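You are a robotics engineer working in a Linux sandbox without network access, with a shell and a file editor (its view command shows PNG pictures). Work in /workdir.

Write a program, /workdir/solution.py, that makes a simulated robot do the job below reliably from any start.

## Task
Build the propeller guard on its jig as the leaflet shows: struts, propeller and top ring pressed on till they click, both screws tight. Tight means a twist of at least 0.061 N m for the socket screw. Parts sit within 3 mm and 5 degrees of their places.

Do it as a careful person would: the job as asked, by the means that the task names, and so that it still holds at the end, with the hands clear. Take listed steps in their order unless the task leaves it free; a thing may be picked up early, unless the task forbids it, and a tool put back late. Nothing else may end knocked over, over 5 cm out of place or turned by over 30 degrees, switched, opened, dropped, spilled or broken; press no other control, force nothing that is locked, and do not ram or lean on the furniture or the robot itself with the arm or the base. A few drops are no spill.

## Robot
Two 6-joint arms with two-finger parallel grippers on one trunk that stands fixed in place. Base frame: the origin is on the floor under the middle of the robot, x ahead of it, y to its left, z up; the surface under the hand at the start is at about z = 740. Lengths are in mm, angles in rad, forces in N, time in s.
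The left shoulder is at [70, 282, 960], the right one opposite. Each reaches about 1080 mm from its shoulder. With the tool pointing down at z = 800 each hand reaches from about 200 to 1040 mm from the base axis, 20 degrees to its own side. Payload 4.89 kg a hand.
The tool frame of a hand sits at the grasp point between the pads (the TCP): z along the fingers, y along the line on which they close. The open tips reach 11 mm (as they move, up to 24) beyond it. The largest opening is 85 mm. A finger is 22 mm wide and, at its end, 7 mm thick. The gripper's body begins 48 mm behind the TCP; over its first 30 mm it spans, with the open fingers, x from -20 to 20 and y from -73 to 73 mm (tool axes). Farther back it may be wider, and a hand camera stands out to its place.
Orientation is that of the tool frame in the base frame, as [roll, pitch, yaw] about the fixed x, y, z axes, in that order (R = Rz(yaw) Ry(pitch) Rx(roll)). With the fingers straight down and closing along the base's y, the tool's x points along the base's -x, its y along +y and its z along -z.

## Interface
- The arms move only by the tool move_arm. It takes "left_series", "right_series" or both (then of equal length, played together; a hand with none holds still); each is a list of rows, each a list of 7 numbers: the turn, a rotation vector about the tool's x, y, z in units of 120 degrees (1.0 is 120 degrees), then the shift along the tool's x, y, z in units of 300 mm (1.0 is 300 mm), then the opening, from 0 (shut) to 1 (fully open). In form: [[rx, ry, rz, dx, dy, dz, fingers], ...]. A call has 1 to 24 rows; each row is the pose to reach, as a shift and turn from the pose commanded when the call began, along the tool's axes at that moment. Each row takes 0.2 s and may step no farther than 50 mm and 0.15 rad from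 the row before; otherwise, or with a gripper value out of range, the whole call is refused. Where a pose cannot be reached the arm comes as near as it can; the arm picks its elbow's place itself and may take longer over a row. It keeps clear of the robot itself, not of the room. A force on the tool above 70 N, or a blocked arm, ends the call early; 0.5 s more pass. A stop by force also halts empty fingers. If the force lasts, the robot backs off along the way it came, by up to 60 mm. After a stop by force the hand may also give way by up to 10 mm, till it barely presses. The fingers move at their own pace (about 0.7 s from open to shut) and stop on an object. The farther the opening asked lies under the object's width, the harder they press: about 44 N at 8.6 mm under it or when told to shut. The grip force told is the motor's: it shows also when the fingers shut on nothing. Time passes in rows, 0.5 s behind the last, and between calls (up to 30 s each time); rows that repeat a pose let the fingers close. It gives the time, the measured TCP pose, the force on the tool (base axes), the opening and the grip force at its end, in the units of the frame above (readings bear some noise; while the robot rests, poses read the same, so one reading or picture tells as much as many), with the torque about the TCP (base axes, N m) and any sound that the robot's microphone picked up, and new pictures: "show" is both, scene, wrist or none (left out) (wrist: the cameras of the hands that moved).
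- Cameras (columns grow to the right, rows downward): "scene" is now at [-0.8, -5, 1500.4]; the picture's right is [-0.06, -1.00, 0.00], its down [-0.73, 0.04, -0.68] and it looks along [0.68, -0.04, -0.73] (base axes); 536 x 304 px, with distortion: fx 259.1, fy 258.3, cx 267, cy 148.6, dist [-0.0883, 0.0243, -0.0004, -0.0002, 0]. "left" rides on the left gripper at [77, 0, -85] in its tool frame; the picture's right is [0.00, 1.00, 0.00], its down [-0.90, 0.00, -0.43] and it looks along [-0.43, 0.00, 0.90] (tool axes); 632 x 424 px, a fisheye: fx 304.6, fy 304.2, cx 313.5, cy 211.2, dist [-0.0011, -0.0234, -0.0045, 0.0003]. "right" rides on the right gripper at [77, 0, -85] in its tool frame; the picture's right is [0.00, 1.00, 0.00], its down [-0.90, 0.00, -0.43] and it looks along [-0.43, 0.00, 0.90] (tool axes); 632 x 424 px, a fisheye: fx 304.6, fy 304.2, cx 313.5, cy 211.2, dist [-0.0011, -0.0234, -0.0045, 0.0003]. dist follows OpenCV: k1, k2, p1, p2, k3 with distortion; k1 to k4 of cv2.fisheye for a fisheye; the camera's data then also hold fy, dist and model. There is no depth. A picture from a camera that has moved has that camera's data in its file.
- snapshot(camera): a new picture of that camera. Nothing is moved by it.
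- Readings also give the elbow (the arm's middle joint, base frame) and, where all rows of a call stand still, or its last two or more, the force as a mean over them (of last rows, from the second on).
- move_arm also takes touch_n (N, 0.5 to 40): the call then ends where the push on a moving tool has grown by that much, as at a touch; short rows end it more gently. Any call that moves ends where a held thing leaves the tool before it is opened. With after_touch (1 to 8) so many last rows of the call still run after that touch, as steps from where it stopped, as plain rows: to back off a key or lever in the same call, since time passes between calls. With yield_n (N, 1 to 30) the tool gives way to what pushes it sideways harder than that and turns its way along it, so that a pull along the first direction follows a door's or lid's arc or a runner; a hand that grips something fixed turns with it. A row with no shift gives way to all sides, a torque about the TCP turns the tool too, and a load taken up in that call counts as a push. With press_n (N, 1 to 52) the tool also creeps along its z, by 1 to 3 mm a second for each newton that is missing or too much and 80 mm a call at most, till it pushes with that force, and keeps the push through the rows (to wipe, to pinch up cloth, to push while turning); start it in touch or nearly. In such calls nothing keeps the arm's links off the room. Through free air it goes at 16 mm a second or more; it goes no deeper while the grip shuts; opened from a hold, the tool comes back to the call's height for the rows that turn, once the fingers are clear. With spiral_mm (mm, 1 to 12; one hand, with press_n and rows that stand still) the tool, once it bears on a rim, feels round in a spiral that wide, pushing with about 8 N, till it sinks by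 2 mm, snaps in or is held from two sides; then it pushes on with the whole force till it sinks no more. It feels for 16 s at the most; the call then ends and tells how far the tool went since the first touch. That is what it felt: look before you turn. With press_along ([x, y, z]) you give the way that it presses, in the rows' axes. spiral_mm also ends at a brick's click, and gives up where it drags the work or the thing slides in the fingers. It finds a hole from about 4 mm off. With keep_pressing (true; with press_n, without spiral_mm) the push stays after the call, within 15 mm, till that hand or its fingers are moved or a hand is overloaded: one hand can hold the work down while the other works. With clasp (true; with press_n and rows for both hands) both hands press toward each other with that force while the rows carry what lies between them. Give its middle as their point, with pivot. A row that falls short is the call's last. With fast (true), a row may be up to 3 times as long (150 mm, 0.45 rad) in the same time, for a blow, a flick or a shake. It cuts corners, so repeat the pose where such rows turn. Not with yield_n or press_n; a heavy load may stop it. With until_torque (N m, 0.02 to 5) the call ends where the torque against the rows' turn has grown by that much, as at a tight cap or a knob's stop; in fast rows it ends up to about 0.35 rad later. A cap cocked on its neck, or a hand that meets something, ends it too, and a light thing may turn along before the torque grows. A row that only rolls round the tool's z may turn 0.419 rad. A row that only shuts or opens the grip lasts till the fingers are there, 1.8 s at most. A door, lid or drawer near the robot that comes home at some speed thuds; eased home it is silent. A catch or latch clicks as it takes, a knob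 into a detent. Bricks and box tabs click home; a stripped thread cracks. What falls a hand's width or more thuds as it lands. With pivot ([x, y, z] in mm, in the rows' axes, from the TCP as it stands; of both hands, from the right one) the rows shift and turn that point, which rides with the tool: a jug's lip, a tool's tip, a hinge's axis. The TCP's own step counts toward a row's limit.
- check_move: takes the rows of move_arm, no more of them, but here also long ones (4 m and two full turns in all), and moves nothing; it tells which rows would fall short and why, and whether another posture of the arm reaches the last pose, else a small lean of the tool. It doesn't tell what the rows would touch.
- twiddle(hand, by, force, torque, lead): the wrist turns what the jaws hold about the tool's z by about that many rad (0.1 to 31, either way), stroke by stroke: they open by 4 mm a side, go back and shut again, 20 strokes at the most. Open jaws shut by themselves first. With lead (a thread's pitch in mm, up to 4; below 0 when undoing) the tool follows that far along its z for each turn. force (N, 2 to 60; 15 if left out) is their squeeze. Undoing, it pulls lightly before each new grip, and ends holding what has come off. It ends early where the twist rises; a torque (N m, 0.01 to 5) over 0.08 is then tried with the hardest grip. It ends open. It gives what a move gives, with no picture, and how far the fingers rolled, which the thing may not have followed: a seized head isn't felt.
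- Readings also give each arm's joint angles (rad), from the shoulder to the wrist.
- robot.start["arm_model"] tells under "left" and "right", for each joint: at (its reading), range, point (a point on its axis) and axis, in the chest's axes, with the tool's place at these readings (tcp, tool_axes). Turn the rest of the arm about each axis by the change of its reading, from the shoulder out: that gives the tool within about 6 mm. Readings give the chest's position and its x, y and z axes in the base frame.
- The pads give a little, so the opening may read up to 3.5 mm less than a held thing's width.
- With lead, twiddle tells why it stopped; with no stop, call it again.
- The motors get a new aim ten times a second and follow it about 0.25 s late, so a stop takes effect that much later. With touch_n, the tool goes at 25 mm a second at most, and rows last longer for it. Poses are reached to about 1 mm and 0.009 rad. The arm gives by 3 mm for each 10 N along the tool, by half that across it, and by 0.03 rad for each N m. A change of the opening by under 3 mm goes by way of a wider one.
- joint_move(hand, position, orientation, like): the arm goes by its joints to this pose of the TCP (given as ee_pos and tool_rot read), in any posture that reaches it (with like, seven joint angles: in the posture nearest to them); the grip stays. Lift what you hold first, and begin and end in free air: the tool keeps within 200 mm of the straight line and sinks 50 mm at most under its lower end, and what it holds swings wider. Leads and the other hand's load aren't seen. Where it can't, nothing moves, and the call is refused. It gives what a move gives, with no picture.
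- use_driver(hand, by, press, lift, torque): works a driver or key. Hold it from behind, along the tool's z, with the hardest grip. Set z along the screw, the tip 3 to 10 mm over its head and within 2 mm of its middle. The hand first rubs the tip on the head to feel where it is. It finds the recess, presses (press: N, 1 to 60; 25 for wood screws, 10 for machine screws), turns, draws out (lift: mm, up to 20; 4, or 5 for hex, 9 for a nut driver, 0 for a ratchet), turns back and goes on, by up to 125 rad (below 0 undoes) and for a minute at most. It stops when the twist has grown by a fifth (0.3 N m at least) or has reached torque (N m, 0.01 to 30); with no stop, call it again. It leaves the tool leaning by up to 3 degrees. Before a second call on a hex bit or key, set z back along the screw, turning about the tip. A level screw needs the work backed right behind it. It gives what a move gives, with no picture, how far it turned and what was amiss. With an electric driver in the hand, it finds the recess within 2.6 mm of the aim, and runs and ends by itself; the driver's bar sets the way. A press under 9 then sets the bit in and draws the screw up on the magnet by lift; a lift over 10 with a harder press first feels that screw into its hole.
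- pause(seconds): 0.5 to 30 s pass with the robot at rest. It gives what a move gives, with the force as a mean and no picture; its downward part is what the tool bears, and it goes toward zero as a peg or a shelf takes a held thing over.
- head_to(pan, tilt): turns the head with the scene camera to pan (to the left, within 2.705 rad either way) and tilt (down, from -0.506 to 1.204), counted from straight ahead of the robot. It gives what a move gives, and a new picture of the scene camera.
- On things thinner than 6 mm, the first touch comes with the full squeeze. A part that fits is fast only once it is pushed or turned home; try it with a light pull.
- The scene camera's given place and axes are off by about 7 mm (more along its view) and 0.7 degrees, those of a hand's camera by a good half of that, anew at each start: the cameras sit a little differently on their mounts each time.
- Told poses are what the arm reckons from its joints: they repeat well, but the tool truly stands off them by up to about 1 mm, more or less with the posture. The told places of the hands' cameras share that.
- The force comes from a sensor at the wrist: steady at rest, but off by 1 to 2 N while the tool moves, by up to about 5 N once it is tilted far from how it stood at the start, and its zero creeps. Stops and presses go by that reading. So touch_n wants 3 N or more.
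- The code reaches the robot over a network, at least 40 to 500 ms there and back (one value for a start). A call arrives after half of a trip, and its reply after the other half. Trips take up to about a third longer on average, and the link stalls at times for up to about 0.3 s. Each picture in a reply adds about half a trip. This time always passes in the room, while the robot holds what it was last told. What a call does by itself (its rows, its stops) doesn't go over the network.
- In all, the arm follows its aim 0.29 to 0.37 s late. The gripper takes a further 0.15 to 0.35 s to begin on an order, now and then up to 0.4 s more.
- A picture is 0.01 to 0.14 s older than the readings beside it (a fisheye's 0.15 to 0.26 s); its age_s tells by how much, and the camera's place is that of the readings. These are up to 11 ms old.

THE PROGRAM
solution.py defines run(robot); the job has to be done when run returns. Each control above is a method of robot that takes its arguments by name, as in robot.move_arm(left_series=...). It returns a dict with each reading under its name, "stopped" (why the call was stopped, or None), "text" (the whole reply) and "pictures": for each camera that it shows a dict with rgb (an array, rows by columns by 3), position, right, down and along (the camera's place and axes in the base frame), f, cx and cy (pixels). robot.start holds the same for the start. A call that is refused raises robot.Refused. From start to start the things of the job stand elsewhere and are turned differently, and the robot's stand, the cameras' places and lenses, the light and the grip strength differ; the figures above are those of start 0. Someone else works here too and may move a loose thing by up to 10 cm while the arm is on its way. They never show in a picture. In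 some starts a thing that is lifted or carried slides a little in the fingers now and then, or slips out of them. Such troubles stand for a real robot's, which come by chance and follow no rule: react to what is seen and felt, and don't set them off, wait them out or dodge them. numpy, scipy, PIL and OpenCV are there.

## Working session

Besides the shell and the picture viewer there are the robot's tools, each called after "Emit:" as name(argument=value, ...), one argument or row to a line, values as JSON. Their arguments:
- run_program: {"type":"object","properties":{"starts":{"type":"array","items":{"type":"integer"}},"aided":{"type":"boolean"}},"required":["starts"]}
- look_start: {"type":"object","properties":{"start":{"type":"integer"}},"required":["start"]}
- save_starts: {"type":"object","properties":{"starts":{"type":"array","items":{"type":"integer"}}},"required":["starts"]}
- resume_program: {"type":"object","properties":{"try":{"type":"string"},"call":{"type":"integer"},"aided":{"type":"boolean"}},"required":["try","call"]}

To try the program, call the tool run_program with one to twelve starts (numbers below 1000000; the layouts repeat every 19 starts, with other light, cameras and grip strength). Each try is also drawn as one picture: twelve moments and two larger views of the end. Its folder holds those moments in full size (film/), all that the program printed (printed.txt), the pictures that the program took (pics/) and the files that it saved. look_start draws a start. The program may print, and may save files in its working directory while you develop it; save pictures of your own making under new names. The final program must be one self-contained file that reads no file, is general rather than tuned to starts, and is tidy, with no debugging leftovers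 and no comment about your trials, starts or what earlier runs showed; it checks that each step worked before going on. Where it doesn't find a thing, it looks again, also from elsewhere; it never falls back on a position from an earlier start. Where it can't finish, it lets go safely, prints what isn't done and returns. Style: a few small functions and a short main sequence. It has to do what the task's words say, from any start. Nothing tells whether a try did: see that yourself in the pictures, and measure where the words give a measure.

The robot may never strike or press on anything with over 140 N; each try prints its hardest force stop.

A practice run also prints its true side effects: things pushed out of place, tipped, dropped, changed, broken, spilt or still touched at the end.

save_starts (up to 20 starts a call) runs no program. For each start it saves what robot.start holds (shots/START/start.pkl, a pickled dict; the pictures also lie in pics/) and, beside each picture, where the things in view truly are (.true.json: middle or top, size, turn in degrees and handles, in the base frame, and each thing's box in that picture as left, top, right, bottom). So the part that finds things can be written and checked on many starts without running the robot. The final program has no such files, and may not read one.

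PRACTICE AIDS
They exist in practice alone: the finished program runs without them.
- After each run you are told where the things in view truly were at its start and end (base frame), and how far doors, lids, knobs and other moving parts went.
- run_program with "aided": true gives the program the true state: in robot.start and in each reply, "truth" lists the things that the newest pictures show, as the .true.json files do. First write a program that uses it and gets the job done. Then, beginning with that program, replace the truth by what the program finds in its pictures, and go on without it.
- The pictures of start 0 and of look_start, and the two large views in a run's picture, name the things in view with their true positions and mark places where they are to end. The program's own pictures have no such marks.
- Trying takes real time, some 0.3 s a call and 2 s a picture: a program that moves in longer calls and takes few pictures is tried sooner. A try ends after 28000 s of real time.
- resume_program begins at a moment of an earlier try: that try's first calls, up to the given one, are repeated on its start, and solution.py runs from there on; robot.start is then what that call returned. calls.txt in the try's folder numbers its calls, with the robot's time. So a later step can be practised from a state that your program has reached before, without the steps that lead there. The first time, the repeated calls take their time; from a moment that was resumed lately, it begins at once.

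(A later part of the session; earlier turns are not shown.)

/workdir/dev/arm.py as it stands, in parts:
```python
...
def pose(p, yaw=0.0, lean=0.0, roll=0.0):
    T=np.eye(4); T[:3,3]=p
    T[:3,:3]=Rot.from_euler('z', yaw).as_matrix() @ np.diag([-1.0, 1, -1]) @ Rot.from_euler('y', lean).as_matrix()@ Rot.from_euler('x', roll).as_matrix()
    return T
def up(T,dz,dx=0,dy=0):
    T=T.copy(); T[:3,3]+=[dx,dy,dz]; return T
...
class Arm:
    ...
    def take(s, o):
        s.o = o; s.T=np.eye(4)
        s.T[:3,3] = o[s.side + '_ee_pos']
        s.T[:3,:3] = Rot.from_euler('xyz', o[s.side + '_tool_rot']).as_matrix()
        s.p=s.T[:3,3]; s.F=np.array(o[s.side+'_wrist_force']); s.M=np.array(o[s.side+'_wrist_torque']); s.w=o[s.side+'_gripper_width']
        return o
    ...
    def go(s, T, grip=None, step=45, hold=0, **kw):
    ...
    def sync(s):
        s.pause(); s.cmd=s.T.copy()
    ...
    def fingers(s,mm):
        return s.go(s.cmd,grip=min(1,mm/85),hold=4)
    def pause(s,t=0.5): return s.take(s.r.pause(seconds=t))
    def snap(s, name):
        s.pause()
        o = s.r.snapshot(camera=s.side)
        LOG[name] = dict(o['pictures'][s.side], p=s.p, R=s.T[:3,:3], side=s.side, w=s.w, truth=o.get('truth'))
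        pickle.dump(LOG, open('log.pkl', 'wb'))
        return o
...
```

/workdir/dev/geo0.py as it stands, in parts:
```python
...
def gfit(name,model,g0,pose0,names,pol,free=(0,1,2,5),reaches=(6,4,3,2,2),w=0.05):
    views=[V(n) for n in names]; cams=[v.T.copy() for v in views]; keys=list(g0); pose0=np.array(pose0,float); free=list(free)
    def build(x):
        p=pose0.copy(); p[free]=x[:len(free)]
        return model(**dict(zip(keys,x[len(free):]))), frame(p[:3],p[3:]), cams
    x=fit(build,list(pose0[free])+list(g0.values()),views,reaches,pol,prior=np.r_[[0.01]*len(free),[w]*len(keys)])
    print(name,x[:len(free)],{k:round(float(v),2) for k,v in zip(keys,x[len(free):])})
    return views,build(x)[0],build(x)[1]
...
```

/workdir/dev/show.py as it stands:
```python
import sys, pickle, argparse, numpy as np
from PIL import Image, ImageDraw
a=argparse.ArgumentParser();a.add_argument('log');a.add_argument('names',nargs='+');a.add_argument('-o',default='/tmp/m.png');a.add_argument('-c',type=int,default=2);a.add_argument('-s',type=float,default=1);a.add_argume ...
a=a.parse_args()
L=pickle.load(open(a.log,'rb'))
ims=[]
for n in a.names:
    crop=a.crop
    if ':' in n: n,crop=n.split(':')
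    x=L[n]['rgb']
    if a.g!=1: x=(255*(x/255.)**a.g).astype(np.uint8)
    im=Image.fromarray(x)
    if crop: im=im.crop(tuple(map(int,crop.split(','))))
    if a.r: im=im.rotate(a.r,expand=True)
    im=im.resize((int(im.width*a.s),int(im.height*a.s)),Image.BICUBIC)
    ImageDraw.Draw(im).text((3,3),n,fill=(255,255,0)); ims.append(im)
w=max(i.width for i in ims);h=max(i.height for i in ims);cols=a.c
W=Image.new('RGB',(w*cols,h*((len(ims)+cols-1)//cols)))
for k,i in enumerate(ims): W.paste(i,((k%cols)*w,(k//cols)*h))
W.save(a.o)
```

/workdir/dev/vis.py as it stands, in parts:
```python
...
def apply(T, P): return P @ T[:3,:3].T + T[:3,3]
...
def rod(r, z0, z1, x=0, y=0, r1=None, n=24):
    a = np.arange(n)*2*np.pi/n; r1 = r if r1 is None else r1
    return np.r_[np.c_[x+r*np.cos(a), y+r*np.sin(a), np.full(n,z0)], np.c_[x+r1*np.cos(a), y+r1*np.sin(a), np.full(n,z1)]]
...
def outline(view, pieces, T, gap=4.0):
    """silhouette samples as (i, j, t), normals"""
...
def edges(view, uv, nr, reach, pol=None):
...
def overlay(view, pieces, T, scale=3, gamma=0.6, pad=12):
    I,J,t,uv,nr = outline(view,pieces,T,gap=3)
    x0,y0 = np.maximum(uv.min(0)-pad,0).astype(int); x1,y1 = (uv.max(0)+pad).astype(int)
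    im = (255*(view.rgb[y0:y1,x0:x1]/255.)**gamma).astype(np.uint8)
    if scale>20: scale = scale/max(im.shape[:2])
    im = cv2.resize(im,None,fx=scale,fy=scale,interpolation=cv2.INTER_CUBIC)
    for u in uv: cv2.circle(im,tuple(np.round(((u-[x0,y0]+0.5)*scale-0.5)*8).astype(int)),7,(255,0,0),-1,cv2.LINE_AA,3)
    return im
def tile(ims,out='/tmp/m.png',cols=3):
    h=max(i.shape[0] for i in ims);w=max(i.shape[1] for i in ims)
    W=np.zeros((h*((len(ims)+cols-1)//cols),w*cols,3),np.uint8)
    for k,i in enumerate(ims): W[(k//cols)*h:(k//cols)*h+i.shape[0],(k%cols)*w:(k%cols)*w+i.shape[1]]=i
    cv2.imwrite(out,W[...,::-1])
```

```bash
cd /workdir
cat dev/arm.py > solution.py; cat >> solution.py <<'EOF'
def st(o):
    t=[t for t in o['truth'] if 'key' in t['name'] or ('screw' in t['name'] and t['centre'][2]>800) or 'middle' in t['name']]; print('      ',[(a['centre'],a['yaw'],a['tilt'],a['foot_top_z'][0]) for a in t]); return t
def short(A,tag): print(tag,A.o['time'],A.p,A.F,A.M,str(A.o['stopped'])[:38], [l for l in A.o['text'].split('\n') if 'heard' in l or 'turned' in l or 'amiss' in l], round(A.o['right_joint angles'][-1],2))
def run(robot):
    L, R = Arm(robot, 'left',1), Arm(robot, 'right',0)
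    t=st(R.snap('a')); 
    G=pose([733.9,-0.2,934],0)
    R.cmd=G.copy(); R.cmd[2,3]=R.p[2]; R.cmd[1,3]=0.2
    def turn(a,step=0.14,**kw):
        n=int(abs(a)/step)+1
        o=R.take(robot.move_arm(right_series=[[0,0,a*k/n/(2*np.pi/3),0,0,0,0] for k in range(1,n+1)],**kw))
        R.cmd[:3,:3]=R.cmd[:3,:3]@Rot.from_euler('z',a).as_matrix()
        return o
    R.go(G); turn(-3.1,0.4); A=R.cmd.copy(); short(R,'start')
    for k in range(7):
        R.go(up(A,-18),step=2,touch_n=3); short(R,'touch')
        for j in range(2):
            o=turn(2.618,0.14,press_n=4,until_torque=0.12); short(R,'turn')
            if o['stopped']: break
        st(R.snap(f'd{k}')); short(R,'rest')
        if o['stopped']: break
        turn(-0.1); R.cmd[2,3]=R.p[2]
        R.go(up(R.cmd,9),step=2); short(R,'lift'); st(R.snap(f'e{k}'))
        R.cmd[2,3]=R.p[2]; R.go(up(R.cmd,934-R.p[2]))
        turn(-5.136-0.08,0.4); A=R.cmd.copy()
    R.sync(); 
    for k in range(12):
        if R.o['right_joint angles'][-1]>2.85: break
        turn(0.13); R.pause(); short(R,'more')
    st(R.snap('z'))
EOF
```

```text
(no output)
```

Emit:
resume_program(
  try="010_start0",
  call=297,
  aided=true,
)

```text
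start 0: the program ran to its end; ended at 654 s after 90 calls; force stops 0; side effects: guard key is still touched; picture: runs/015_start0/film.png
truly, at the start (base frame, mm): spoked middle ring middle [789.0, 328.0, 751.0], turned -94.0 degrees; carbon arm tube middle [587.0, 20.0, 760.0], turned -90.0 degrees; motor clamp middle [585.0, -216.0, 761.0], turned -101.0 degrees; guard strut middle [593.0, 408.0, 802.0], turned -90.0 degrees; guard strut middle [593.0, 362.0, 802.0], turned -90.0 degrees; guard strut middle [593.0, 317.0, 802.0], turned -90.0 degrees; guard strut middle [593.0, 272.0, 802.0], turned -90.0 degrees; guard strut middle [593.0, 227.0, 802.0], turned -90.0 degrees; guard strut middle [593.0, 182.0, 802.0], turned -90.0 degrees; socket screw middle [825.0, -149.0, 750.0], turned -173.0 degrees; socket screw middle [777.0, 171.0, 750.0], turned 120.0 degrees; white propeller middle [850.0, -388.0, 755.0], turned 113.0 degrees; top guard ring middle [790.0, -344.0, 747.0], turned -81.0 degrees; lower guard ring middle [763.0, 0.0, 754.0], turned -90.0 degrees; red hex key middle [885.0, -172.0, 797.0], turned -90.0 degrees
truly, at the end (base frame, mm): spoked middle ring middle [763.0, 0.0, 802.0], turned -90.0 degrees; carbon arm tube middle [762.0, -65.0, 805.0], turned -90.0 degrees; motor clamp middle [763.0, 0.0, 827.0], turned -91.0 degrees; guard strut middle [662.0, 0.0, 807.0], turned -90.0 degrees; guard strut middle [713.0, 88.0, 807.0], turned -90.0 degrees; guard strut middle [712.0, -87.0, 807.0], turned -90.0 degrees; guard strut middle [814.0, 87.0, 807.0], turned -90.0 degrees; guard strut middle [813.0, -88.0, 807.0], turned -90.0 degrees; guard strut middle [864.0, 0.0, 807.0], turned -90.0 degrees; socket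 screw middle [825.0, -149.0, 750.0], turned -173.0 degrees; socket screw middle [734.0, 0.0, 812.0], turned -72.0 degrees; white propeller middle [850.0, -388.0, 755.0], turned 113.0 degrees; top guard ring middle [790.0, -344.0, 747.0], turned -81.0 degrees; red hex key middle [734.0, 1.0, 872.0], turned -83.0 degrees; lower guard ring middle [763.0, 0.0, 754.0], turned -90.0 degrees; leaflet middle [1066.0, 115.0, 873.0], turned -100.0 degrees
9] [-0.4  0.7  2. ] [-0.14 -0.01  0.02] None [] 2.28
lift 587.8 [734.2  -0.1 934.6] [ 0.   0.9 -0.7] [-0.12 -0.02  0.  ] None [] 2.18
       [([762.0, 0.0, 802.0], -90.0, 0, 791.0), ([733.0, 0.0, 813.0], -36.0, 0, 802.0), ([734.0, 0.0, 879.0], 77.0, 0, 828.0)]
touch 596.2 [733.9  -0.1 927.6] [-0.4  1.  -2.1] [-0.15 -0.01  0.02] stopped in row 6 (right hand): the for [] -3.04
turn 600.9 [733.9  -0.4 926.4] [-0.9  0.2  3. ] [-0.11  0.06  0.04] None [] -0.42
turn 605.6 [734.1  -0.1 926.1] [-1.1  0.6  4.8] [-0.19  0.07  0.09] None [] 2.2
       [([763.0, 0.0, 802.0], -90.0, 0, 791.0), ([734.0, 0.0, 812.0], 26.0, 0, 802.0), ([734.0, 0.0, 871.0], 76.0, 0, 819.0)]
rest 606.9 [734.1  -0.1 926.1] [-1.   0.5  4.4] [-0.18  0.07  0.07] None [] 2.2
lift 610.3 [734.4   0.2 932.5] [-0.2  0.5 -1.1] [-0.06 -0.03  0.01] None [] 2.1
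       [([763.0, 0.0, 802.0], -90.0, 0, 791.0), ([734.0, 0.0, 812.0], 26.0, 0, 802.0), ([734.0, 0.0, 877.0], 82.0, 0, 825.0)]
touch 618.9 [734.1   0.3 927.1] [-0.2  0.9 -2. ] [-0.17 -0.01  0.03] stopped in row 7 (right hand): the for [] -3.06
turn 620.3 [734.1   0.7 927.1] [-0.3  1.1 -0.2] [-0.12 -0.05  0.03] stopped in row 3 (right hand): the tor [] -2.85
       [([763.0, 0.0, 802.0], -90.0, 0, 791.0), ([734.0, 0.0, 812.0], 12.0, 0, 802.0), ([734.0, 0.0, 872.0], 6.0, 0, 820.0)]
rest 621.6 [734.2   0.7 927. ] [-0.2  1.1 -0.4] [-0.12 -0.04  0.02] None [] -2.85
more 625.6 [734.2   0.6 927. ] [ 0.2  0.8 -0.7] [-0.09  0.    0.16] None [] -2.72
more 628.0 [734.2   0.4 927. ] [ 0.1  0.5 -0.4] [-0.11  0.02  0.21] None [] -2.59
more 630.4 [734.2   0.3 927. ] [ 0.1  0.5 -0.6] [-0.16 -0.01  0.26] None [] -2.46
more 632.8 [734.2   0.3 927. ] [ 0.3  1.  -1. ] [-0.22 -0.03  0.27] None [] -2.33
more 635.1 [734.3   0.2 927. ] [ 0.4  0.9 -0.5] [-0.2   0.03  0.34] None [] -2.2
more 637.5 [734.2   0.3 927. ] [-0.5 -0.3  0. ] [-0.15 -0.05  0.37] None [] -2.07
more 639.9 [734.2   0.2 927. ] [-0.3  0.2  0.1] [-0.1  0.   0.4] None [] -1.94
more 642.3 [734.2   0.1 927. ] [ 0.5  0.6 -1.2] [-0.12 -0.03  0.45] None [] -1.81
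more 644.7 [734.2   0.2 927. ] [ 0.6  0.9 -0.2] [-0.2   0.05  0.54] None [] -1.68
more 647.0 [734.1   0.1 927. ] [ 0.1  0.6 -0.2] [-0.17 -0.01  0.57] None [] -1.55
more 649.4 [734.2   0.3 927.1] [ 0.1  0.2 -0.2] [-0.09  0.06  0.63] None [] -1.42
more 651.8 [734.1   0.2 927.1] [ 0.2  0.  -0.7] [-0.2  -0.24  0.7 ] None [] -1.29
       [([763.0, 0.0, 802.0], -90.0, 0, 791.0), ([734.0, 0.0, 812.0], -72.0, 0, 802.0), ([734.0, 1.0, 872.0], -83.0, 0, 820.0)]
```

```bash
cd /workdir; head -42 runs/015_start0/printed.txt | cut -c1-200
```

```text
       [([763.0, 0.0, 802.0], -90.0, 0, 791.0), ([734.0, 0.0, 815.0], 30.0, 0, 805.0), ([735.0, 0.0, 884.0], -180.0, 0, 832.0)]
start 503.8 [734.4   0.1 933.5] [0.  1.2 0.2] [-0.17  0.    0.01] None [] -2.72
touch 505.6 [734.3  -0.  928.7] [-0.3  0.9  0.7] [-0.11 -0.03  0.02] stopped in row 5 (right hand): the for [] -2.72
turn 510.3 [734.2   0.4 925.5] [-1.1  0.2  3.8] [-0.14 -0.01  0.05] None [] -0.09
turn 515.0 [734.7   0.2 925.2] [0.  0.5 3.2] [-0.14 -0.01  0.03] None [] 2.52
       [([763.0, 0.0, 802.0], -90.0, 0, 791.0), ([734.0, 1.0, 815.0], 126.0, 0, 804.0), ([734.0, 0.0, 874.0], 58.0, 0, 822.0)]
rest 516.3 [734.7   0.2 925.2] [0.1 0.7 3.1] [-0.11  0.02  0.04] None [] 2.52
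lift 519.7 [734.8   0.1 932.8] [ 0.   0.7 -0.7] [-0.1  -0.02  0.01] None [] 2.42
       [([763.0, 0.0, 802.0], -90.0, 0, 791.0), ([734.0, 0.0, 815.0], 131.0, 0, 804.0), ([734.0, 0.0, 881.0], 63.0, 0, 829.0)]
touch 528.3 [734.1   0.  926.1] [-0.7  0.8 -1. ] [-0.09 -0.09  0.  ] stopped in row 7 (right hand): the for [] -2.79
turn 533.0 [734.    0.1 924.6] [-0.7  0.4  4.4] [-0.12  0.    0.02] None [] -0.18
turn 537.8 [734.9   0.3 924.3] [-0.4  1.8  4.7] [-0.07  0.1   0.  ] None [] 2.44
       [([763.0, 0.0, 802.0], -90.0, 0, 791.0), ([734.0, 0.0, 814.0], -170.0, 0, 804.0), ([734.0, 0.0, 873.0], 62.0, 0, 821.0)]
rest 539.1 [734.9   0.3 924.3] [-0.5  1.6  4.5] [-0.02  0.04  0.03] None [] 2.44
lift 542.5 [735.1  -0.2 930.6] [ 1.   0.6 -3. ] [-0.24 -0.15  0.  ] None [] 2.34
       [([763.0, 0.0, 806.0], -90.0, 3, 788.0), ([734.0, 0.0, 819.0], -164.0, 3, 809.0), ([735.0, 0.0, 879.0], 68.0, 0, 828.0)]
touch 551.3 [734.6  -0.2 924.6] [-0.4  0.6 -1.9] [-0.13 -0.12  0.03] stopped in row 8 (right hand): the for [] -2.88
turn 556.0 [734.3  -0.3 924. ] [-0.9  1.1  3. ] [-0.23  0.02  0.04] None [] -0.26
turn 560.7 [734.4   0.2 923.7] [-1.2  0.3  3. ] [-0.15 -0.04  0.02] None [] 2.36
       [([763.0, 0.0, 802.0], -90.0, 0, 791.0), ([734.0, 0.0, 813.0], -106.0, 0, 803.0), ([734.0, 0.0, 872.0], 67.0, 0, 821.0)]
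rest 562.0 [734.4   0.2 923.7] [-1.   0.3  3.2] [-0.14 -0.01  0.02] None [] 2.36
lift 565.4 [734.5  -0.1 930.3] [ 0.   0.7 -0.5] [-0.07 -0.01  0.03] None [] 2.26
       [([763.0, 0.0, 802.0], -90.0, 0, 791.0), ([734.0, 0.0, 813.0], -100.0, 0, 803.0), ([734.0, 0.0, 879.0], 73.0, 0, 827.0)]
touch 573.7 [734.1  -0.3 928.8] [ 0.1  1.  -1. ] [-0.18  0.    0.03] stopped in row 5 (right hand): the for [] -2.95
turn 578.4 [734.1  -0.4 927.3] [-0.8  0.4  4.1] [-0.14  0.01  0.06] None [] -0.34
turn 583.1 [734.1  -0.2 926.9] [-0.1  0.8  2. ] [-0.16  0.02  0.03] None [] 2.28
       [([763.0, 0.0, 802.0], -90.0, 0, 791.0), ([734.0, 0.0, 813.0], -40.0, 0, 802.0), ([734.0, 0.0, 872.0], 71.0, 0, 820.0)]
rest 584.4 [734.1  -0.2 926.9] [-0.4  0.7  2. ] [-0.14 -0.01  0.02] None [] 2.28
lift 587.8 [734.2  -0.1 934.6] [ 0.   0.9 -0.7] [-0.12 -0.02  0.  ] None [] 2.18
       [([762.0, 0.0, 802.0], -90.0, 0, 791.0), ([733.0, 0.0, 813.0], -36.0, 0, 802.0), ([734.0, 0.0, 879.0], 77.0, 0, 828.0)]
touch 596.2 [733.9  -0.1 927.6] [-0.4  1.  -2.1] [-0.15 -0.01  0.02] stopped in row 6 (right hand): the for [] -3.04
turn 600.9 [733.9  -0.4 926.4] [-0.9  0.2  3. ] [-0.11  0.06  0.04] None [] -0.42
turn 605.6 [734.1  -0.1 926.1] [-1.1  0.6  4.8] [-0.19  0.07  0.09] None [] 2.2
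       [([763.0, 0.0, 802.0], -90.0, 0, 791.0), ([734.0, 0.0, 812.0], 26.0, 0, 802.0), ([734.0, 0.0, 871.0], 76.0, 0, 819.0)]
rest 606.9 [734.1  -0.1 926.1] [-1.   0.5  4.4] [-0.18  0.07  0.07] None [] 2.2
lift 610.3 [734.4   0.2 932.5] [-0.2  0.5 -1.1] [-0.06 -0.03  0.01] None [] 2.1
       [([763.0, 0.0, 802.0], -90.0, 0, 791.0), ([734.0, 0.0, 812.0], 26.0, 0, 802.0), ([734.0, 0.0, 877.0], 82.0, 0, 825.0)]
touch 618.9 [734.1   0.3 927.1] [-0.2  0.9 -2. ] [-0.17 -0.01  0.03] stopped in row 7 (right hand): the for [] -3.06
turn 620.3 [734.1   0.7 927.1] [-0.3  1.1 -0.2] [-0.12 -0.05  0.03] stopped in row 3 (right hand): the tor [] -2.85
       [([763.0, 0.0, 802.0], -90.0, 0, 791.0), ([734.0, 0.0, 812.0], 12.0, 0, 802.0), ([734.0, 0.0, 872.0], 6.0, 0, 820.0)]
rest 621.6 [734.2   0.7 927. ] [-0.2  1.1 -0.4] [-0.12 -0.04  0.02] None [] -2.85
more 625.6 [734.2   0.6 927. ] [ 0.2  0.8 -0.7] [-0.09  0.    0.16] None [] -2.72
```

```bash
cd /workdir
python dev/show.py runs/004_start0/log.pkl prop0 prop1 prop2 leaf5 -c 2 -s 1.3 -g 0.8
python - <<'EOF'
import json,glob
for s in range(19):
    t=json.load(open(glob.glob(f'/workdir/shots/{s}/pics/*scene.true.json')[0]))
    t=t if isinstance(t,list) else t['things']
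    print(s,[(a['name'][:5],a['centre'],a['size'],a['yaw'],a.get('tilt'),a.get('foot_top_z')) for a in t if 'propeller' in a['name'] or 'top guard' in a['name']])
EOF
```

```text
0 [('white', [850.0, -388.0, 755.0], [178.0, 20.0, 17.0], 113.0, 30, [734.0, 775.0]), ('top g', [790.0, -344.0, 747.0], [215.0, 220.0, 14.0], -81.0, 0, [740.0, 753.0])]
1 [('white', [576.0, -294.0, 748.0], [178.0, 20.0, 17.0], 74.0, 0, [740.0, 757.0]), ('top g', [708.0, -313.0, 747.0], [215.0, 220.0, 14.0], -116.0, 0, [740.0, 753.0])]
2 [('white', [386.0, -328.0, 748.0], [178.0, 20.0, 17.0], -85.0, 0, [740.0, 757.0]), ('top g', [641.0, -538.0, 747.0], [215.0, 220.0, 14.0], -177.0, 0, [740.0, 753.0])]
3 [('white', [763.0, -463.0, 748.0], [178.0, 20.0, 17.0], 117.0, 0, [740.0, 757.0]), ('top g', [787.0, -476.0, 747.0], [215.0, 220.0, 14.0], -69.0, 0, [740.0, 753.0])]
4 [('white', [702.0, -271.0, 748.0], [178.0, 20.0, 17.0], 120.0, 0, [740.0, 757.0]), ('top g', [676.0, -286.0, 747.0], [215.0, 220.0, 14.0], -82.0, 0, [740.0, 753.0])]
5 [('white', [675.0, -380.0, 754.0], [178.0, 20.0, 17.0], 81.0, 25, [734.0, 775.0]), ('top g', [743.0, -440.0, 747.0], [215.0, 220.0, 14.0], -90.0, 0, [740.0, 753.0])]
6 [('white', [692.0, -369.0, 748.0], [178.0, 20.0, 17.0], -127.0, 0, [740.0, 757.0]), ('top g', [640.0, -367.0, 747.0], [215.0, 220.0, 14.0], -93.0, 0, [740.0, 753.0])]
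7 [('white', [606.0, -383.0, 751.0], [178.0, 20.0, 17.0], 109.0, 5, [735.0, 766.0]), ('top g', [676.0, -438.0, 747.0], [215.0, 220.0, 14.0], -85.0, 0, [740.0, 753.0])]
8 [('white', [804.0, -335.0, 749.0], [178.0, 20.0, 17.0], -41.0, 1, [739.0, 758.0]), ('top g', [723.0, -313.0, 747.0], [215.0, 220.0, 14.0], -90.0, 0, [740.0, 753.0])]
9 [('white', [614.0, -378.0, 749.0], [178.0, 20.0, 17.0], 22.0, 1, [739.0, 758.0]), ('top g', [669.0, -346.0, 747.0], [215.0, 220.0, 14.0], -94.0, 0, [740.0, 753.0])]
10 [('white', [566.0, -407.0, 749.0], [178.0, 20.0, 17.0], 63.0, 1, [739.0, 758.0]), ('top g', [634.0, -404.0, 747.0], [215.0, 220.0, 14.0], -109.0, 0, [740.0, 753.0])]
11 [('white', [578.0, -527.0, 748.0], [178.0, 20.0, 17.0], 115.0, 0, [740.0, 757.0]), ('top g', [682.0, -455.0, 747.0], [215.0, 220.0, 14.0], -97.0, 0, [740.0, 753.0])]
12 [('white', [813.0, -317.0, 751.0], [178.0, 20.0, 17.0], -26.0, 0, [742.0, 760.0]), ('top g', [725.0, -274.0, 747.0], [215.0, 220.0, 14.0], -73.0, 0, [740.0, 753.0])]
13 [('white', [575.0, -511.0, 748.0], [178.0, 20.0, 17.0], 24.0, 0, [740.0, 757.0]), ('top g', [699.0, -417.0, 747.0], [215.0, 220.0, 14.0], 96.0, 0, [740.0, 753.0])]
14 [('white', [743.0, -259.0, 749.0], [178.0, 20.0, 17.0], 27.0, 0, [739.0, 758.0]), ('top g', [735.0, -329.0, 747.0], [215.0, 220.0, 14.0], -103.0, 0, [740.0, 753.0])]
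15 [('white', [602.0, -411.0, 748.0], [178.0, 20.0, 17.0], 47.0, 0, [740.0, 757.0]), ('top g', [714.0, -505.0, 747.0], [215.0, 220.0, 14.0], 0.0, 0, [740.0, 753.0])]
16 [('white', [740.0, -328.0, 754.0], [178.0, 20.0, 17.0], -164.0, 5, [738.0, 770.0]), ('top g', [746.0, -396.0, 747.0], [215.0, 220.0, 14.0], -87.0, 0, [740.0, 753.0])]
17 [('white', [704.0, -483.0, 753.0], [178.0, 20.0, 17.0], 58.0, 10, [735.0, 771.0]), ('top g', [730.0, -454.0, 747.0], [215.0, 220.0, 14.0], -95.0, 0, [740.0, 753.0])]
18 [('white', [775.0, -446.0, 748.0], [178.0, 20.0, 17.0], -53.0, 0, [740.0, 757.0]), ('top g', [773.0, -411.0, 747.0], [215.0, 220.0, 14.0], 1.0, 0, [740.0, 753.0])]
```

View /tmp/m.png

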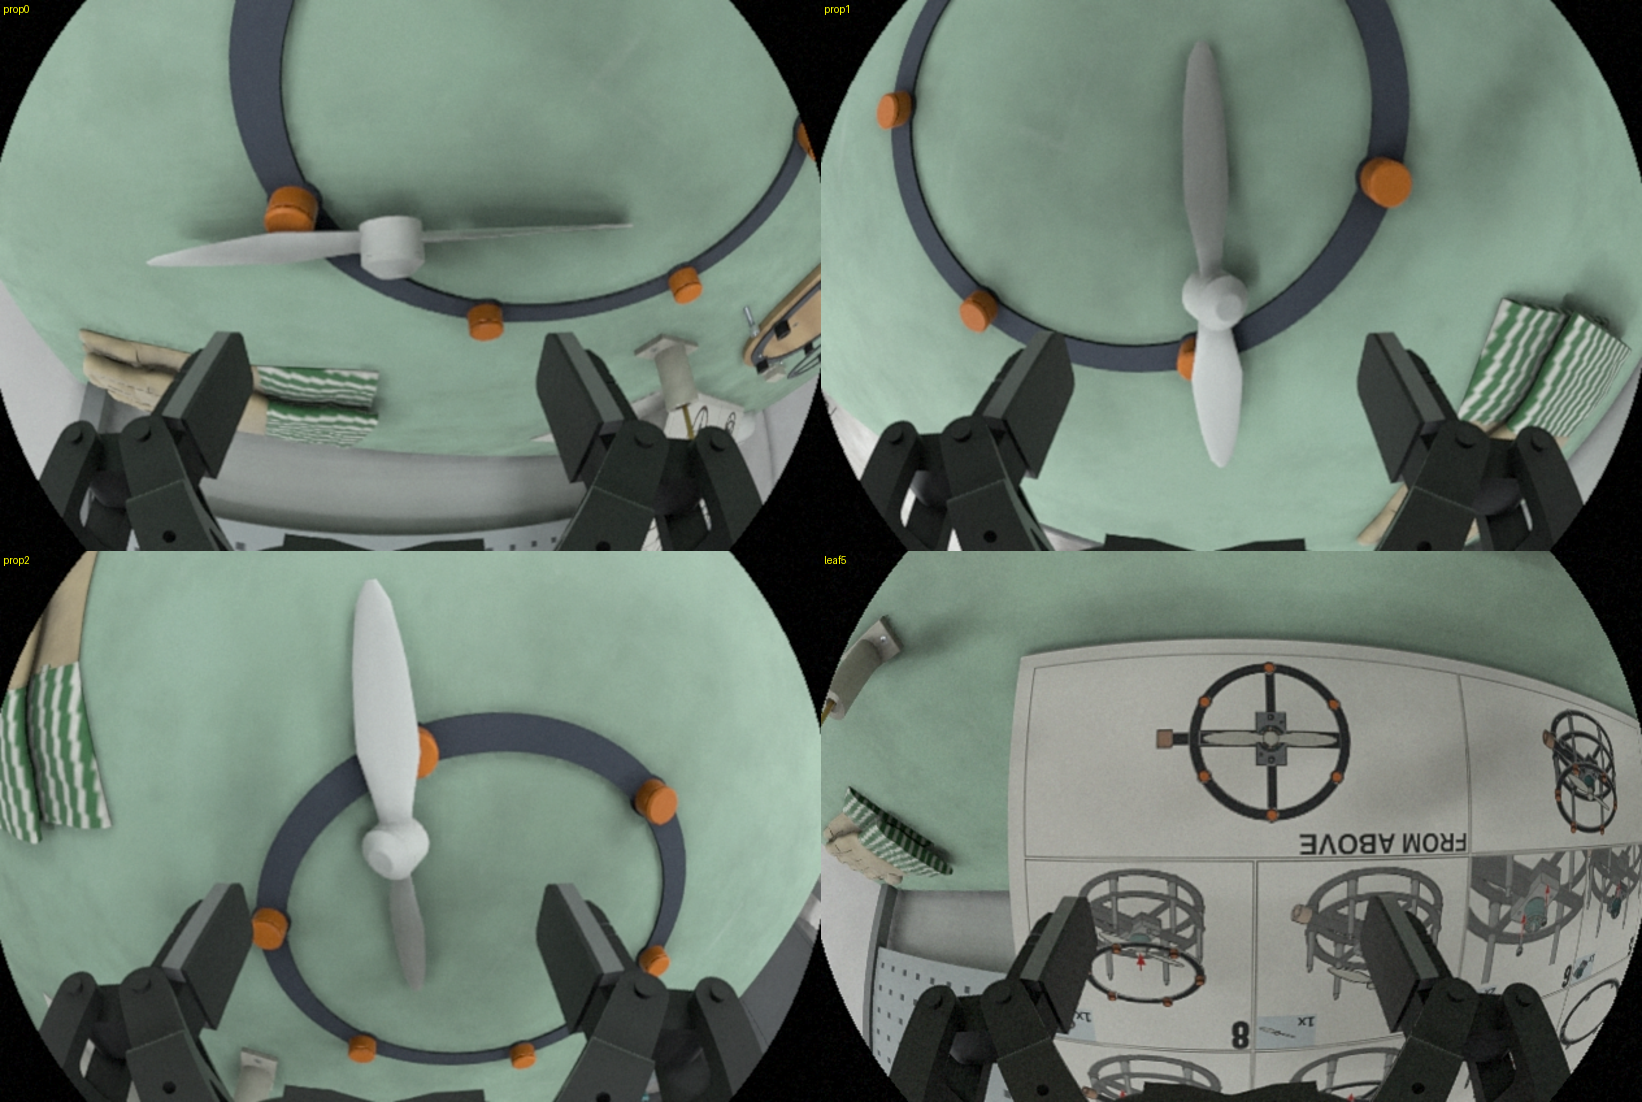

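```bash
cd /workdir; cat > dev/geo4.py <<'EOF'
from geo0 import *
RS=(9,18,30,45,60,75,85,89)
def prop(r=10,h=12,r2=6,H=17,z=6,b0=.4,b1=.25,t=.6,**c):
    P=[rod(r,0,h),rod(r,h,H,r1=r2)]
    def sec(i,s):
        b=b0+(b1-b0)*RS[i]/89; w=c[f'c{i}']
        return [[s*RS[i],s*k*w*np.cos(b),z+k*w*np.sin(b)+d] for k in (-1,1) for d in (-t,t)]
    for s in (1,-1):
        for i in range(len(RS)-1): P.append(np.array(sec(i,s)+sec(i+1,s)))
    return P
best=None
for sg in (1,-1):
  for roll,pitch in ((.5,.1),(-.5,.1),(.5,-.1),(-.5,-.1)):
    R=Rot.from_euler('ZYX',[np.radians(113),pitch,roll]); p=np.array([850,-388,755])-R.apply([0,0,8.5])
    g=dict(r=10,h=12,r2=6,H=17,z=6,b0=.4*sg,b1=.25*sg,**{f'c{i}':w for i,w in enumerate((4.5,6.5,8,8,7,5,3,1))})
    print(sg,roll,pitch)
    v,P,T=gfit('prop',prop,g,[*p,*R.as_rotvec()],['prop0','prop1','prop2'],None,free=range(6),reaches=(10,7,5,3,2,2),w=0.3)
    sc=0
    for a in v:
        I,J,t,uv,nr=outline(a,P,T); off,ok=edges(a,uv,nr,3); sc+=np.mean(ok&(abs(off)<.7))/3
    print('   score',sc)
    if best is None or sc>best[0]: best=(sc,[overlay(a,P,T,600,0.9) for a in v],T)
tile(best[1]); print(best[2], Rot.from_matrix(best[2][:3,:3]).as_euler('ZYX',degrees=True))
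EOF
cd dev; python geo4.py
```

```text
1 0.5 0.1
median |res| ['0.22', '0.34', '0.26'] n [200, 169, 170]
prop [ 846.73 -390.91  747.56    0.26    0.6     1.9 ] {'r': 10.0, 'h': 13.18, 'r2': 4.84, 'H': 17.28, 'z': 5.04, 'b0': 0.4, 'b1': 0.12, 'c0': 5.33, 'c1': 6.57, 'c2': 9.36, 'c3': 9.82, 'c4': 8.56, 'c5': 6.52, 'c6': 3.75, 'c7': 0.88}
   score 0.823745476320654
1 -0.5 0.1
median |res| ['0.59', '0.43', '0.36'] n [100, 137, 146]
prop [ 849.81 -389.12  752.69   -0.18   -0.21    1.97] {'r': 11.97, 'h': 1.47, 'r2': 9.7, 'H': 6.61, 'z': 3.72, 'b0': 0.13, 'b1': -0.74, 'c0': 5.84, 'c1': 7.25, 'c2': 9.28, 'c3': 9.43, 'c4': 8.46, 'c5': 6.77, 'c6': 4.26, 'c7': -0.61}
   score 0.44008557052035313
1 0.5 -0.1
median |res| ['0.37', '0.36', '0.32'] n [148, 162, 178]
prop [ 847.46 -390.45  747.56    0.23    0.49    1.93] {'r': 10.17, 'h': 12.35, 'r2': 5.49, 'H': 16.46, 'z': 4.02, 'b0': 0.49, 'b1': 0.22, 'c0': 5.31, 'c1': 6.55, 'c2': 9.3, 'c3': 9.68, 'c4': 8.4, 'c5': 6.24, 'c6': 3.61, 'c7': 1.0}
   score 0.6475981532145998
1 -0.5 -0.1
median |res| ['0.78', '0.49', '0.41'] n [100, 150, 134]
prop [ 849.47 -389.62  755.69   -0.12   -0.35    1.93] {'r': 11.62, 'h': -3.53, 'r2': 11.9, 'H': -0.39, 'z': -0.46, 'b0': -0.28, 'b1': -0.4, 'c0': 6.03, 'c1': 6.56, 'c2': 9.21, 'c3': 10.38, 'c4': 9.93, 'c5': 8.27, 'c6': 6.48, 'c7': 4.26}
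   score 0.3942675713819993
-1 0.5 0.1
median |res| ['0.24', '0.32', '0.27'] n [201, 168, 170]
prop [ 846.72 -390.92  747.56    0.26    0.6     1.9 ] {'r': 9.99, 'h': 13.23, 'r2': 4.75, 'H': 17.29, 'z': 5.04, 'b0': 0.4, 'b1': 0.12, 'c0': 5.37, 'c1': 6.58, 'c2': 9.35, 'c3': 9.82, 'c4': 8.56, 'c5': 6.51, 'c6': 3.7, 'c7': 0.86}
   score 0.8153669724770642
-1 -0.5 0.1
median |res| ['0.60', '0.40', '0.52'] n [105, 160, 107]
prop [ 850.98 -388.92  743.21   -0.2    -0.17    1.98] {'r': 10.94, 'h': 11.73, 'r2': -92.35, 'H': -336.93, 'z': 10.56, 'b0': -0.53, 'b1': -0.46, 'c0': 5.61, 'c1': 6.75, 'c2': 10.27, 'c3': 9.92, 'c4': 8.55, 'c5': 6.55, 'c6': 3.86, 'c7': 1.32}
   score 0.3128269240338206
-1 0.5 -0.1
median |res| ['0.22', '0.34', '0.24'] n [201, 168, 169]
prop [ 846.73 -390.92  747.57    0.26    0.6     1.9 ] {'r': 10.0, 'h': 13.18, 'r2': 4.88, 'H': 17.25, 'z': 5.03, 'b0': 0.4, 'b1': 0.12, 'c0': 5.31, 'c1': 6.59, 'c2': 9.37, 'c3': 9.83, 'c4': 8.57, 'c5': 6.51, 'c6': 3.72, 'c7': -0.86}
   score 0.82414088422563
-1 -0.5 -0.1
median |res| ['0.77', '0.52', '0.34'] n [100, 149, 127]
prop [ 851.   -388.58  750.19   -0.18   -0.46    1.92] {'r': 11.43, 'h': 6.3, 'r2': 5.98, 'H': 11.54, 'z': 5.81, 'b0': -0.42, 'b1': -0.48, 'c0': 5.4, 'c1': 6.47, 'c2': 9.01, 'c3': 10.36, 'c4': 9.66, 'c5': 7.73, 'c6': 5.95, 'c7': 3.65}
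   score 0.4034367574781108
[[  -0.4    -0.8     0.45  846.73]
 [   0.91   -0.29    0.28 -390.92]
 [  -0.09    0.52    0.85  747.57]
 [   0.      0.      0.      1.  ]] [113.48   5.37  31.5 ]
```

View /tmp/m.png

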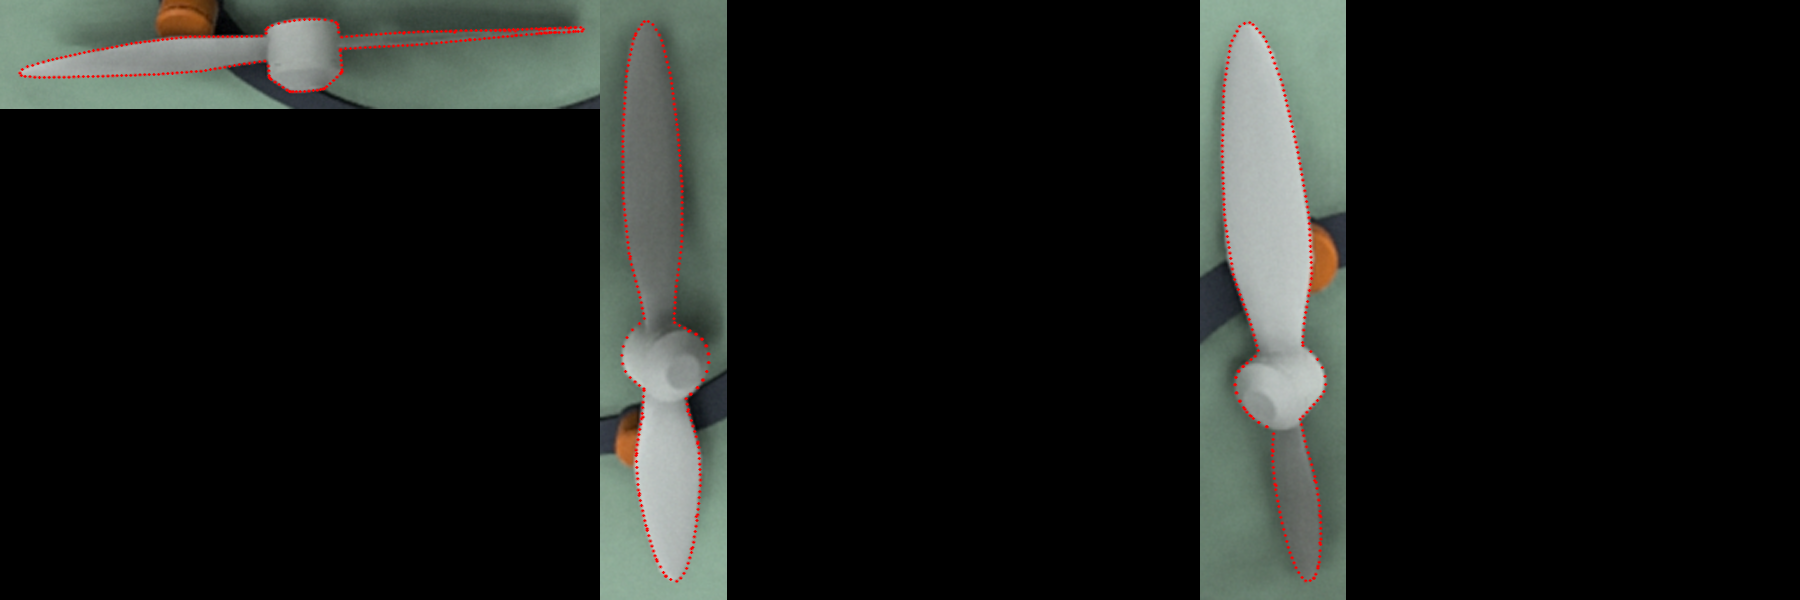

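```bash
cd /workdir
cat dev/arm.py > solution.py; cat >> solution.py <<'EOF'
def st(o,*names):
    t=[t for t in o['truth'] if any(n in t['name'] for n in names)]; print('      ',[(a['centre'],a['yaw'],a['tilt'],a['foot_top_z']) for a in t]); return t
def short(A,tag): print(tag,A.o['time'],A.p,A.F,A.M,A.w,str(A.o['stopped'])[:48], [l for l in A.o['text'].split('\n') if 'heard' in l])
def run(robot):
    L, R = Arm(robot, 'left',1), Arm(robot, 'right',0); r=np.radians
    st(R.snap('a'),'key'); R.cmd=pose(R.p,0)
    R.go(up(R.cmd,60)); R.go(pose([884.5,-172,993],-np.pi/2)); R.go(pose([884.5,-172,915],-np.pi/2)); st(R.snap('keyhover'),'key')
    R.go(up(R.cmd,-80),step=4,touch_n=4); short(R,'key in'); R.fingers(40); R.go(up(R.cmd,80)); st(R.snap('keyleft'),'key')
    y=r(-66.5)
    R.go(pose([849.6,-389.1,930],y),grip=36/85); R.go(pose([849.6,-389.1,790],y)); R.go(up(R.cmd,-21),step=3,touch_n=4); short(R,'at prop')
    R.fingers(0); short(R,'grip'); R.go(up(R.cmd,70)); st(R.snap('prop_held'),'propeller'); short(R,'held')
    R.go(pose([560,-400,840],0)); R.go(pose([560,-400,785],0)); R.go(up(R.cmd,-25),step=3,touch_n=3); short(R,'down'); R.fingers(36); R.go(up(R.cmd,70))
    t=st(R.snap('prop_flat'),'propeller')[0]; y=(r(t['yaw'])+np.pi/2)%np.pi-np.pi/2
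    R.go(pose([*t['centre'][:2],790],y)); R.go(up(R.cmd,-24),step=3,touch_n=4); short(R,'at prop'); R.fingers(0); short(R,'grip')
    R.go(up(R.cmd,160)); st(R.snap('prop_held2'),'propeller')
    R.go(pose([763,0,926],-np.pi/2)); R.go(pose([763,0,885],-np.pi/2)); t=st(R.snap('prop_hover'),'propeller','clamp')
    R.go(up(R.cmd,-30),step=2,touch_n=4); short(R,'touch'); st(R.snap('prop_t'),'propeller')
    for f in (8,14,20):
        R.go(R.cmd,hold=5,press_n=f); short(R,f'press {f}'); st(R.snap(f'prop_p{f}'),'propeller')
        if 'snap' in R.o['text']: break
    R.fingers(36); R.go(up(R.cmd,70)); R.sync(); st(R.snap('prop_on'),'propeller')
    y=r(-81)
    R.go(pose([690.2,-359.8,930],y),grip=32/85); R.go(pose([690.2,-359.8,790],y)); R.go(up(R.cmd,-22),step=3,touch_n=4); short(R,'at ring'); R.fingers(0); short(R,'grip')
    R.go(up(R.cmd,170)); st(R.snap('top_held'),'top guard'); short(R,'held')
    R.go(pose([662,0,938],-np.pi/2)); st(R.snap('top_high'),'top guard'); R.go(pose([662,0,900],-np.pi/2)); st(R.snap('top_hover'),'top guard','strut')
    R.go(up(R.cmd,-25),step=2,touch_n=4); short(R,'touch'); st(R.snap('top_t'),'top guard')
    R.fingers(32); R.go(up(R.cmd,60)); st(R.snap('top_left'),'top guard'); R.fingers(0)
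    for a in (0,180,60,240,120,300):
        p=[763+101*np.cos(r(a)),101*np.sin(r(a)),910]
        R.go(pose(p,0)); R.go(up(R.cmd,-30),step=2,touch_n=4); short(R,f'cap {a}')
        R.go(R.cmd,hold=5,press_n=20); short(R,'   press'); R.go(up(R.cmd,25)); R.sync()
        st(R.snap(f'cap{a}'),'top guard')
EOF
```

```text
(no output)
```

Emit:
resume_program(
  try="010_start0",
  call=297,
  aided=true,
)

```text
start 0: the program ran to its end; ended at 688 s after 116 calls; force stops 0; side effects: none; picture: runs/016_start0/film.png
truly, at the start (base frame, mm): spoked middle ring middle [789.0, 328.0, 751.0], turned -94.0 degrees; carbon arm tube middle [587.0, 20.0, 760.0], turned -90.0 degrees; motor clamp middle [585.0, -216.0, 761.0], turned -101.0 degrees; guard strut middle [593.0, 408.0, 802.0], turned -90.0 degrees; guard strut middle [593.0, 362.0, 802.0], turned -90.0 degrees; guard strut middle [593.0, 317.0, 802.0], turned -90.0 degrees; guard strut middle [593.0, 272.0, 802.0], turned -90.0 degrees; guard strut middle [593.0, 227.0, 802.0], turned -90.0 degrees; guard strut middle [593.0, 182.0, 802.0], turned -90.0 degrees; socket screw middle [825.0, -149.0, 750.0], turned -173.0 degrees; socket screw middle [777.0, 171.0, 750.0], turned 120.0 degrees; white propeller middle [850.0, -388.0, 755.0], turned 113.0 degrees; top guard ring middle [790.0, -344.0, 747.0], turned -81.0 degrees; lower guard ring middle [763.0, 0.0, 754.0], turned -90.0 degrees; red hex key middle [885.0, -172.0, 797.0], turned -90.0 degrees
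truly, at the end (base frame, mm): spoked middle ring middle [763.0, 0.0, 802.0], turned -90.0 degrees; carbon arm tube middle [763.0, -65.0, 805.0], turned -90.0 degrees; motor clamp middle [763.0, 1.0, 827.0], turned -90.0 degrees; guard strut middle [662.0, 0.0, 807.0], turned -89.0 degrees; guard strut middle [712.0, 87.0, 807.0], turned -90.0 degrees; guard strut middle [713.0, -88.0, 807.0], turned -90.0 degrees; guard strut middle [813.0, 87.0, 807.0], turned -90.0 degrees; guard strut middle [814.0, -88.0, 807.0], turned -90.0 degrees; guard strut middle [864.0, 0.0, 807.0], turned -90.0 degrees; socket screw middle [825.0, -149.0, 750.0], turned -173.0 degrees; socket screw middle [734.0, 0.0, 815.0], turned 30.0 degrees; white propeller middle [763.0, 1.0, 848.0], turned 84.0 degrees; top guard ring middle [763.0, 0.0, 859.0], turned -90.0 degrees; red hex key middle [888.0, -172.0, 797.0], turned 90.0 degrees; lower guard ring middle [763.0, 0.0, 754.0], turned -90.0 degrees; leaflet middle [1066.0, 115.0, 873.0], turned -100.0 degrees
31.4 None []
grip 591.9 [ 689.5 -359.3  768.7] [-0.2  0.8  0.1] [-0.05 -0.08  0.05] 15.9 None []
       [([789.0, -344.0, 917.0], -81.0, 0, [910.0, 924.0])]
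held 594.8 [ 689.6 -359.8  939.1] [-0.2  1.  -1.2] [-0.13  0.02  0.01] 15.9 None []
       [([762.0, -1.0, 917.0], -89.0, 0, [910.0, 924.0])]
       [([662.0, 0.0, 807.0], -90.0, 0, [752.0, 862.0]), ([713.0, 87.0, 807.0], -90.0, 0, [752.0, 862.0]), ([713.0, -88.0, 807.0], -90.0, 0, [752.0, 862.0]), ([814.0, 87.0, 807.0], -90.0, 0, [752.0, 862.0]), ([814.0, -88.0, 807.0], -90.0, 0, [752.0, 862.0]), ([864.0, 0.0, 807.0], -90.0, 0, [752.0, 862.0]), ([762.0, -1.0, 879.0], -89.0, 0, [872.0, 886.0])]
touch 605.9 [662.5   0.2 888.2] [-0.4  2.6 -1.8] [-0.09  0.01 -0.03] 15.9 stopped in row 9 (right hand): the force on the  []
       [([763.0, 0.0, 867.0], -89.0, 0, [860.0, 875.0])]
       [([763.0, 0.0, 861.0], -90.0, 0, [854.0, 867.0])]
cap 0 623.1 [863.5  -0.7 890. ] [0.1 1.  0.8] [-0.15 -0.01  0.03] 0.0 stopped in row 14 (right hand): the force on the []
   press 625.2 [863.5  -0.7 889.3] [-0.7  0.9 19.8] [-0.17  0.07  0.04] 0.0 None []
       [([763.0, 0.0, 861.0], -90.0, 0, [854.0, 867.0])]
cap 180 634.9 [662.7   0.  890. ] [0.  0.8 1. ] [-0.12  0.02  0.03] 0.0 stopped in row 13 (right hand): the force on the []
   press 637.0 [662.7   0.1 889.3] [-4.7 -1.7 19.5] [-0.15  0.06  0.02] 0.0 None []
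       [([763.0, 0.0, 861.0], -90.0, 0, [854.0, 867.0])]
cap 60 646.6 [813.4  86.9 889.9] [0.2 1.2 1. ] [-0.17 -0.01  0.05] 0.0 stopped in row 14 (right hand): the force on the []
   press 648.7 [813.2  87.  889.5] [-0.2  0.8 19.8] [-0.12  0.05  0.03] 0.0 None []
       [([763.0, 0.0, 861.0], -90.0, 0, [854.0, 867.0])]
cap 240 658.7 [713.4 -86.7 890. ] [-0.1  1.3  0.8] [-0.21  0.02  0.03] 0.0 stopped in row 14 (right hand): the force on the []
   press 660.8 [713.7 -86.6 889.4] [-4.5 -0.9 20. ] [-0.22  0.14  0.04] 0.0 None []
       [([763.0, 0.0, 861.0], -90.0, 0, [854.0, 867.0])]
cap 120 670.2 [711.9  87.6 889.7] [0.2 1.1 0.8] [-0.15  0.04  0.03] 0.0 stopped in row 13 (right hand): the force on the []
   press 672.3 [712.1  87.7 889.2] [-3.1 -1.2 19.5] [-0.22  0.1  -0.01] 0.0 None []
       [([763.0, 0.0, 861.0], -90.0, 0, [854.0, 867.0])]
cap 300 681.7 [813.9 -87.6 889.9] [0.  1.2 0.6] [-0.17  0.01  0.03] 0.0 stopped in row 13 (right hand): the force on the []
   press 683.8 [813.9 -87.6 889.4] [-4.2 -0.5 19.7] [-0.21  0.12  0.09] 0.0 None ['heard: snap']
       [([763.0, 0.0, 859.0], -90.0, 0, [853.0, 866.0])]
```

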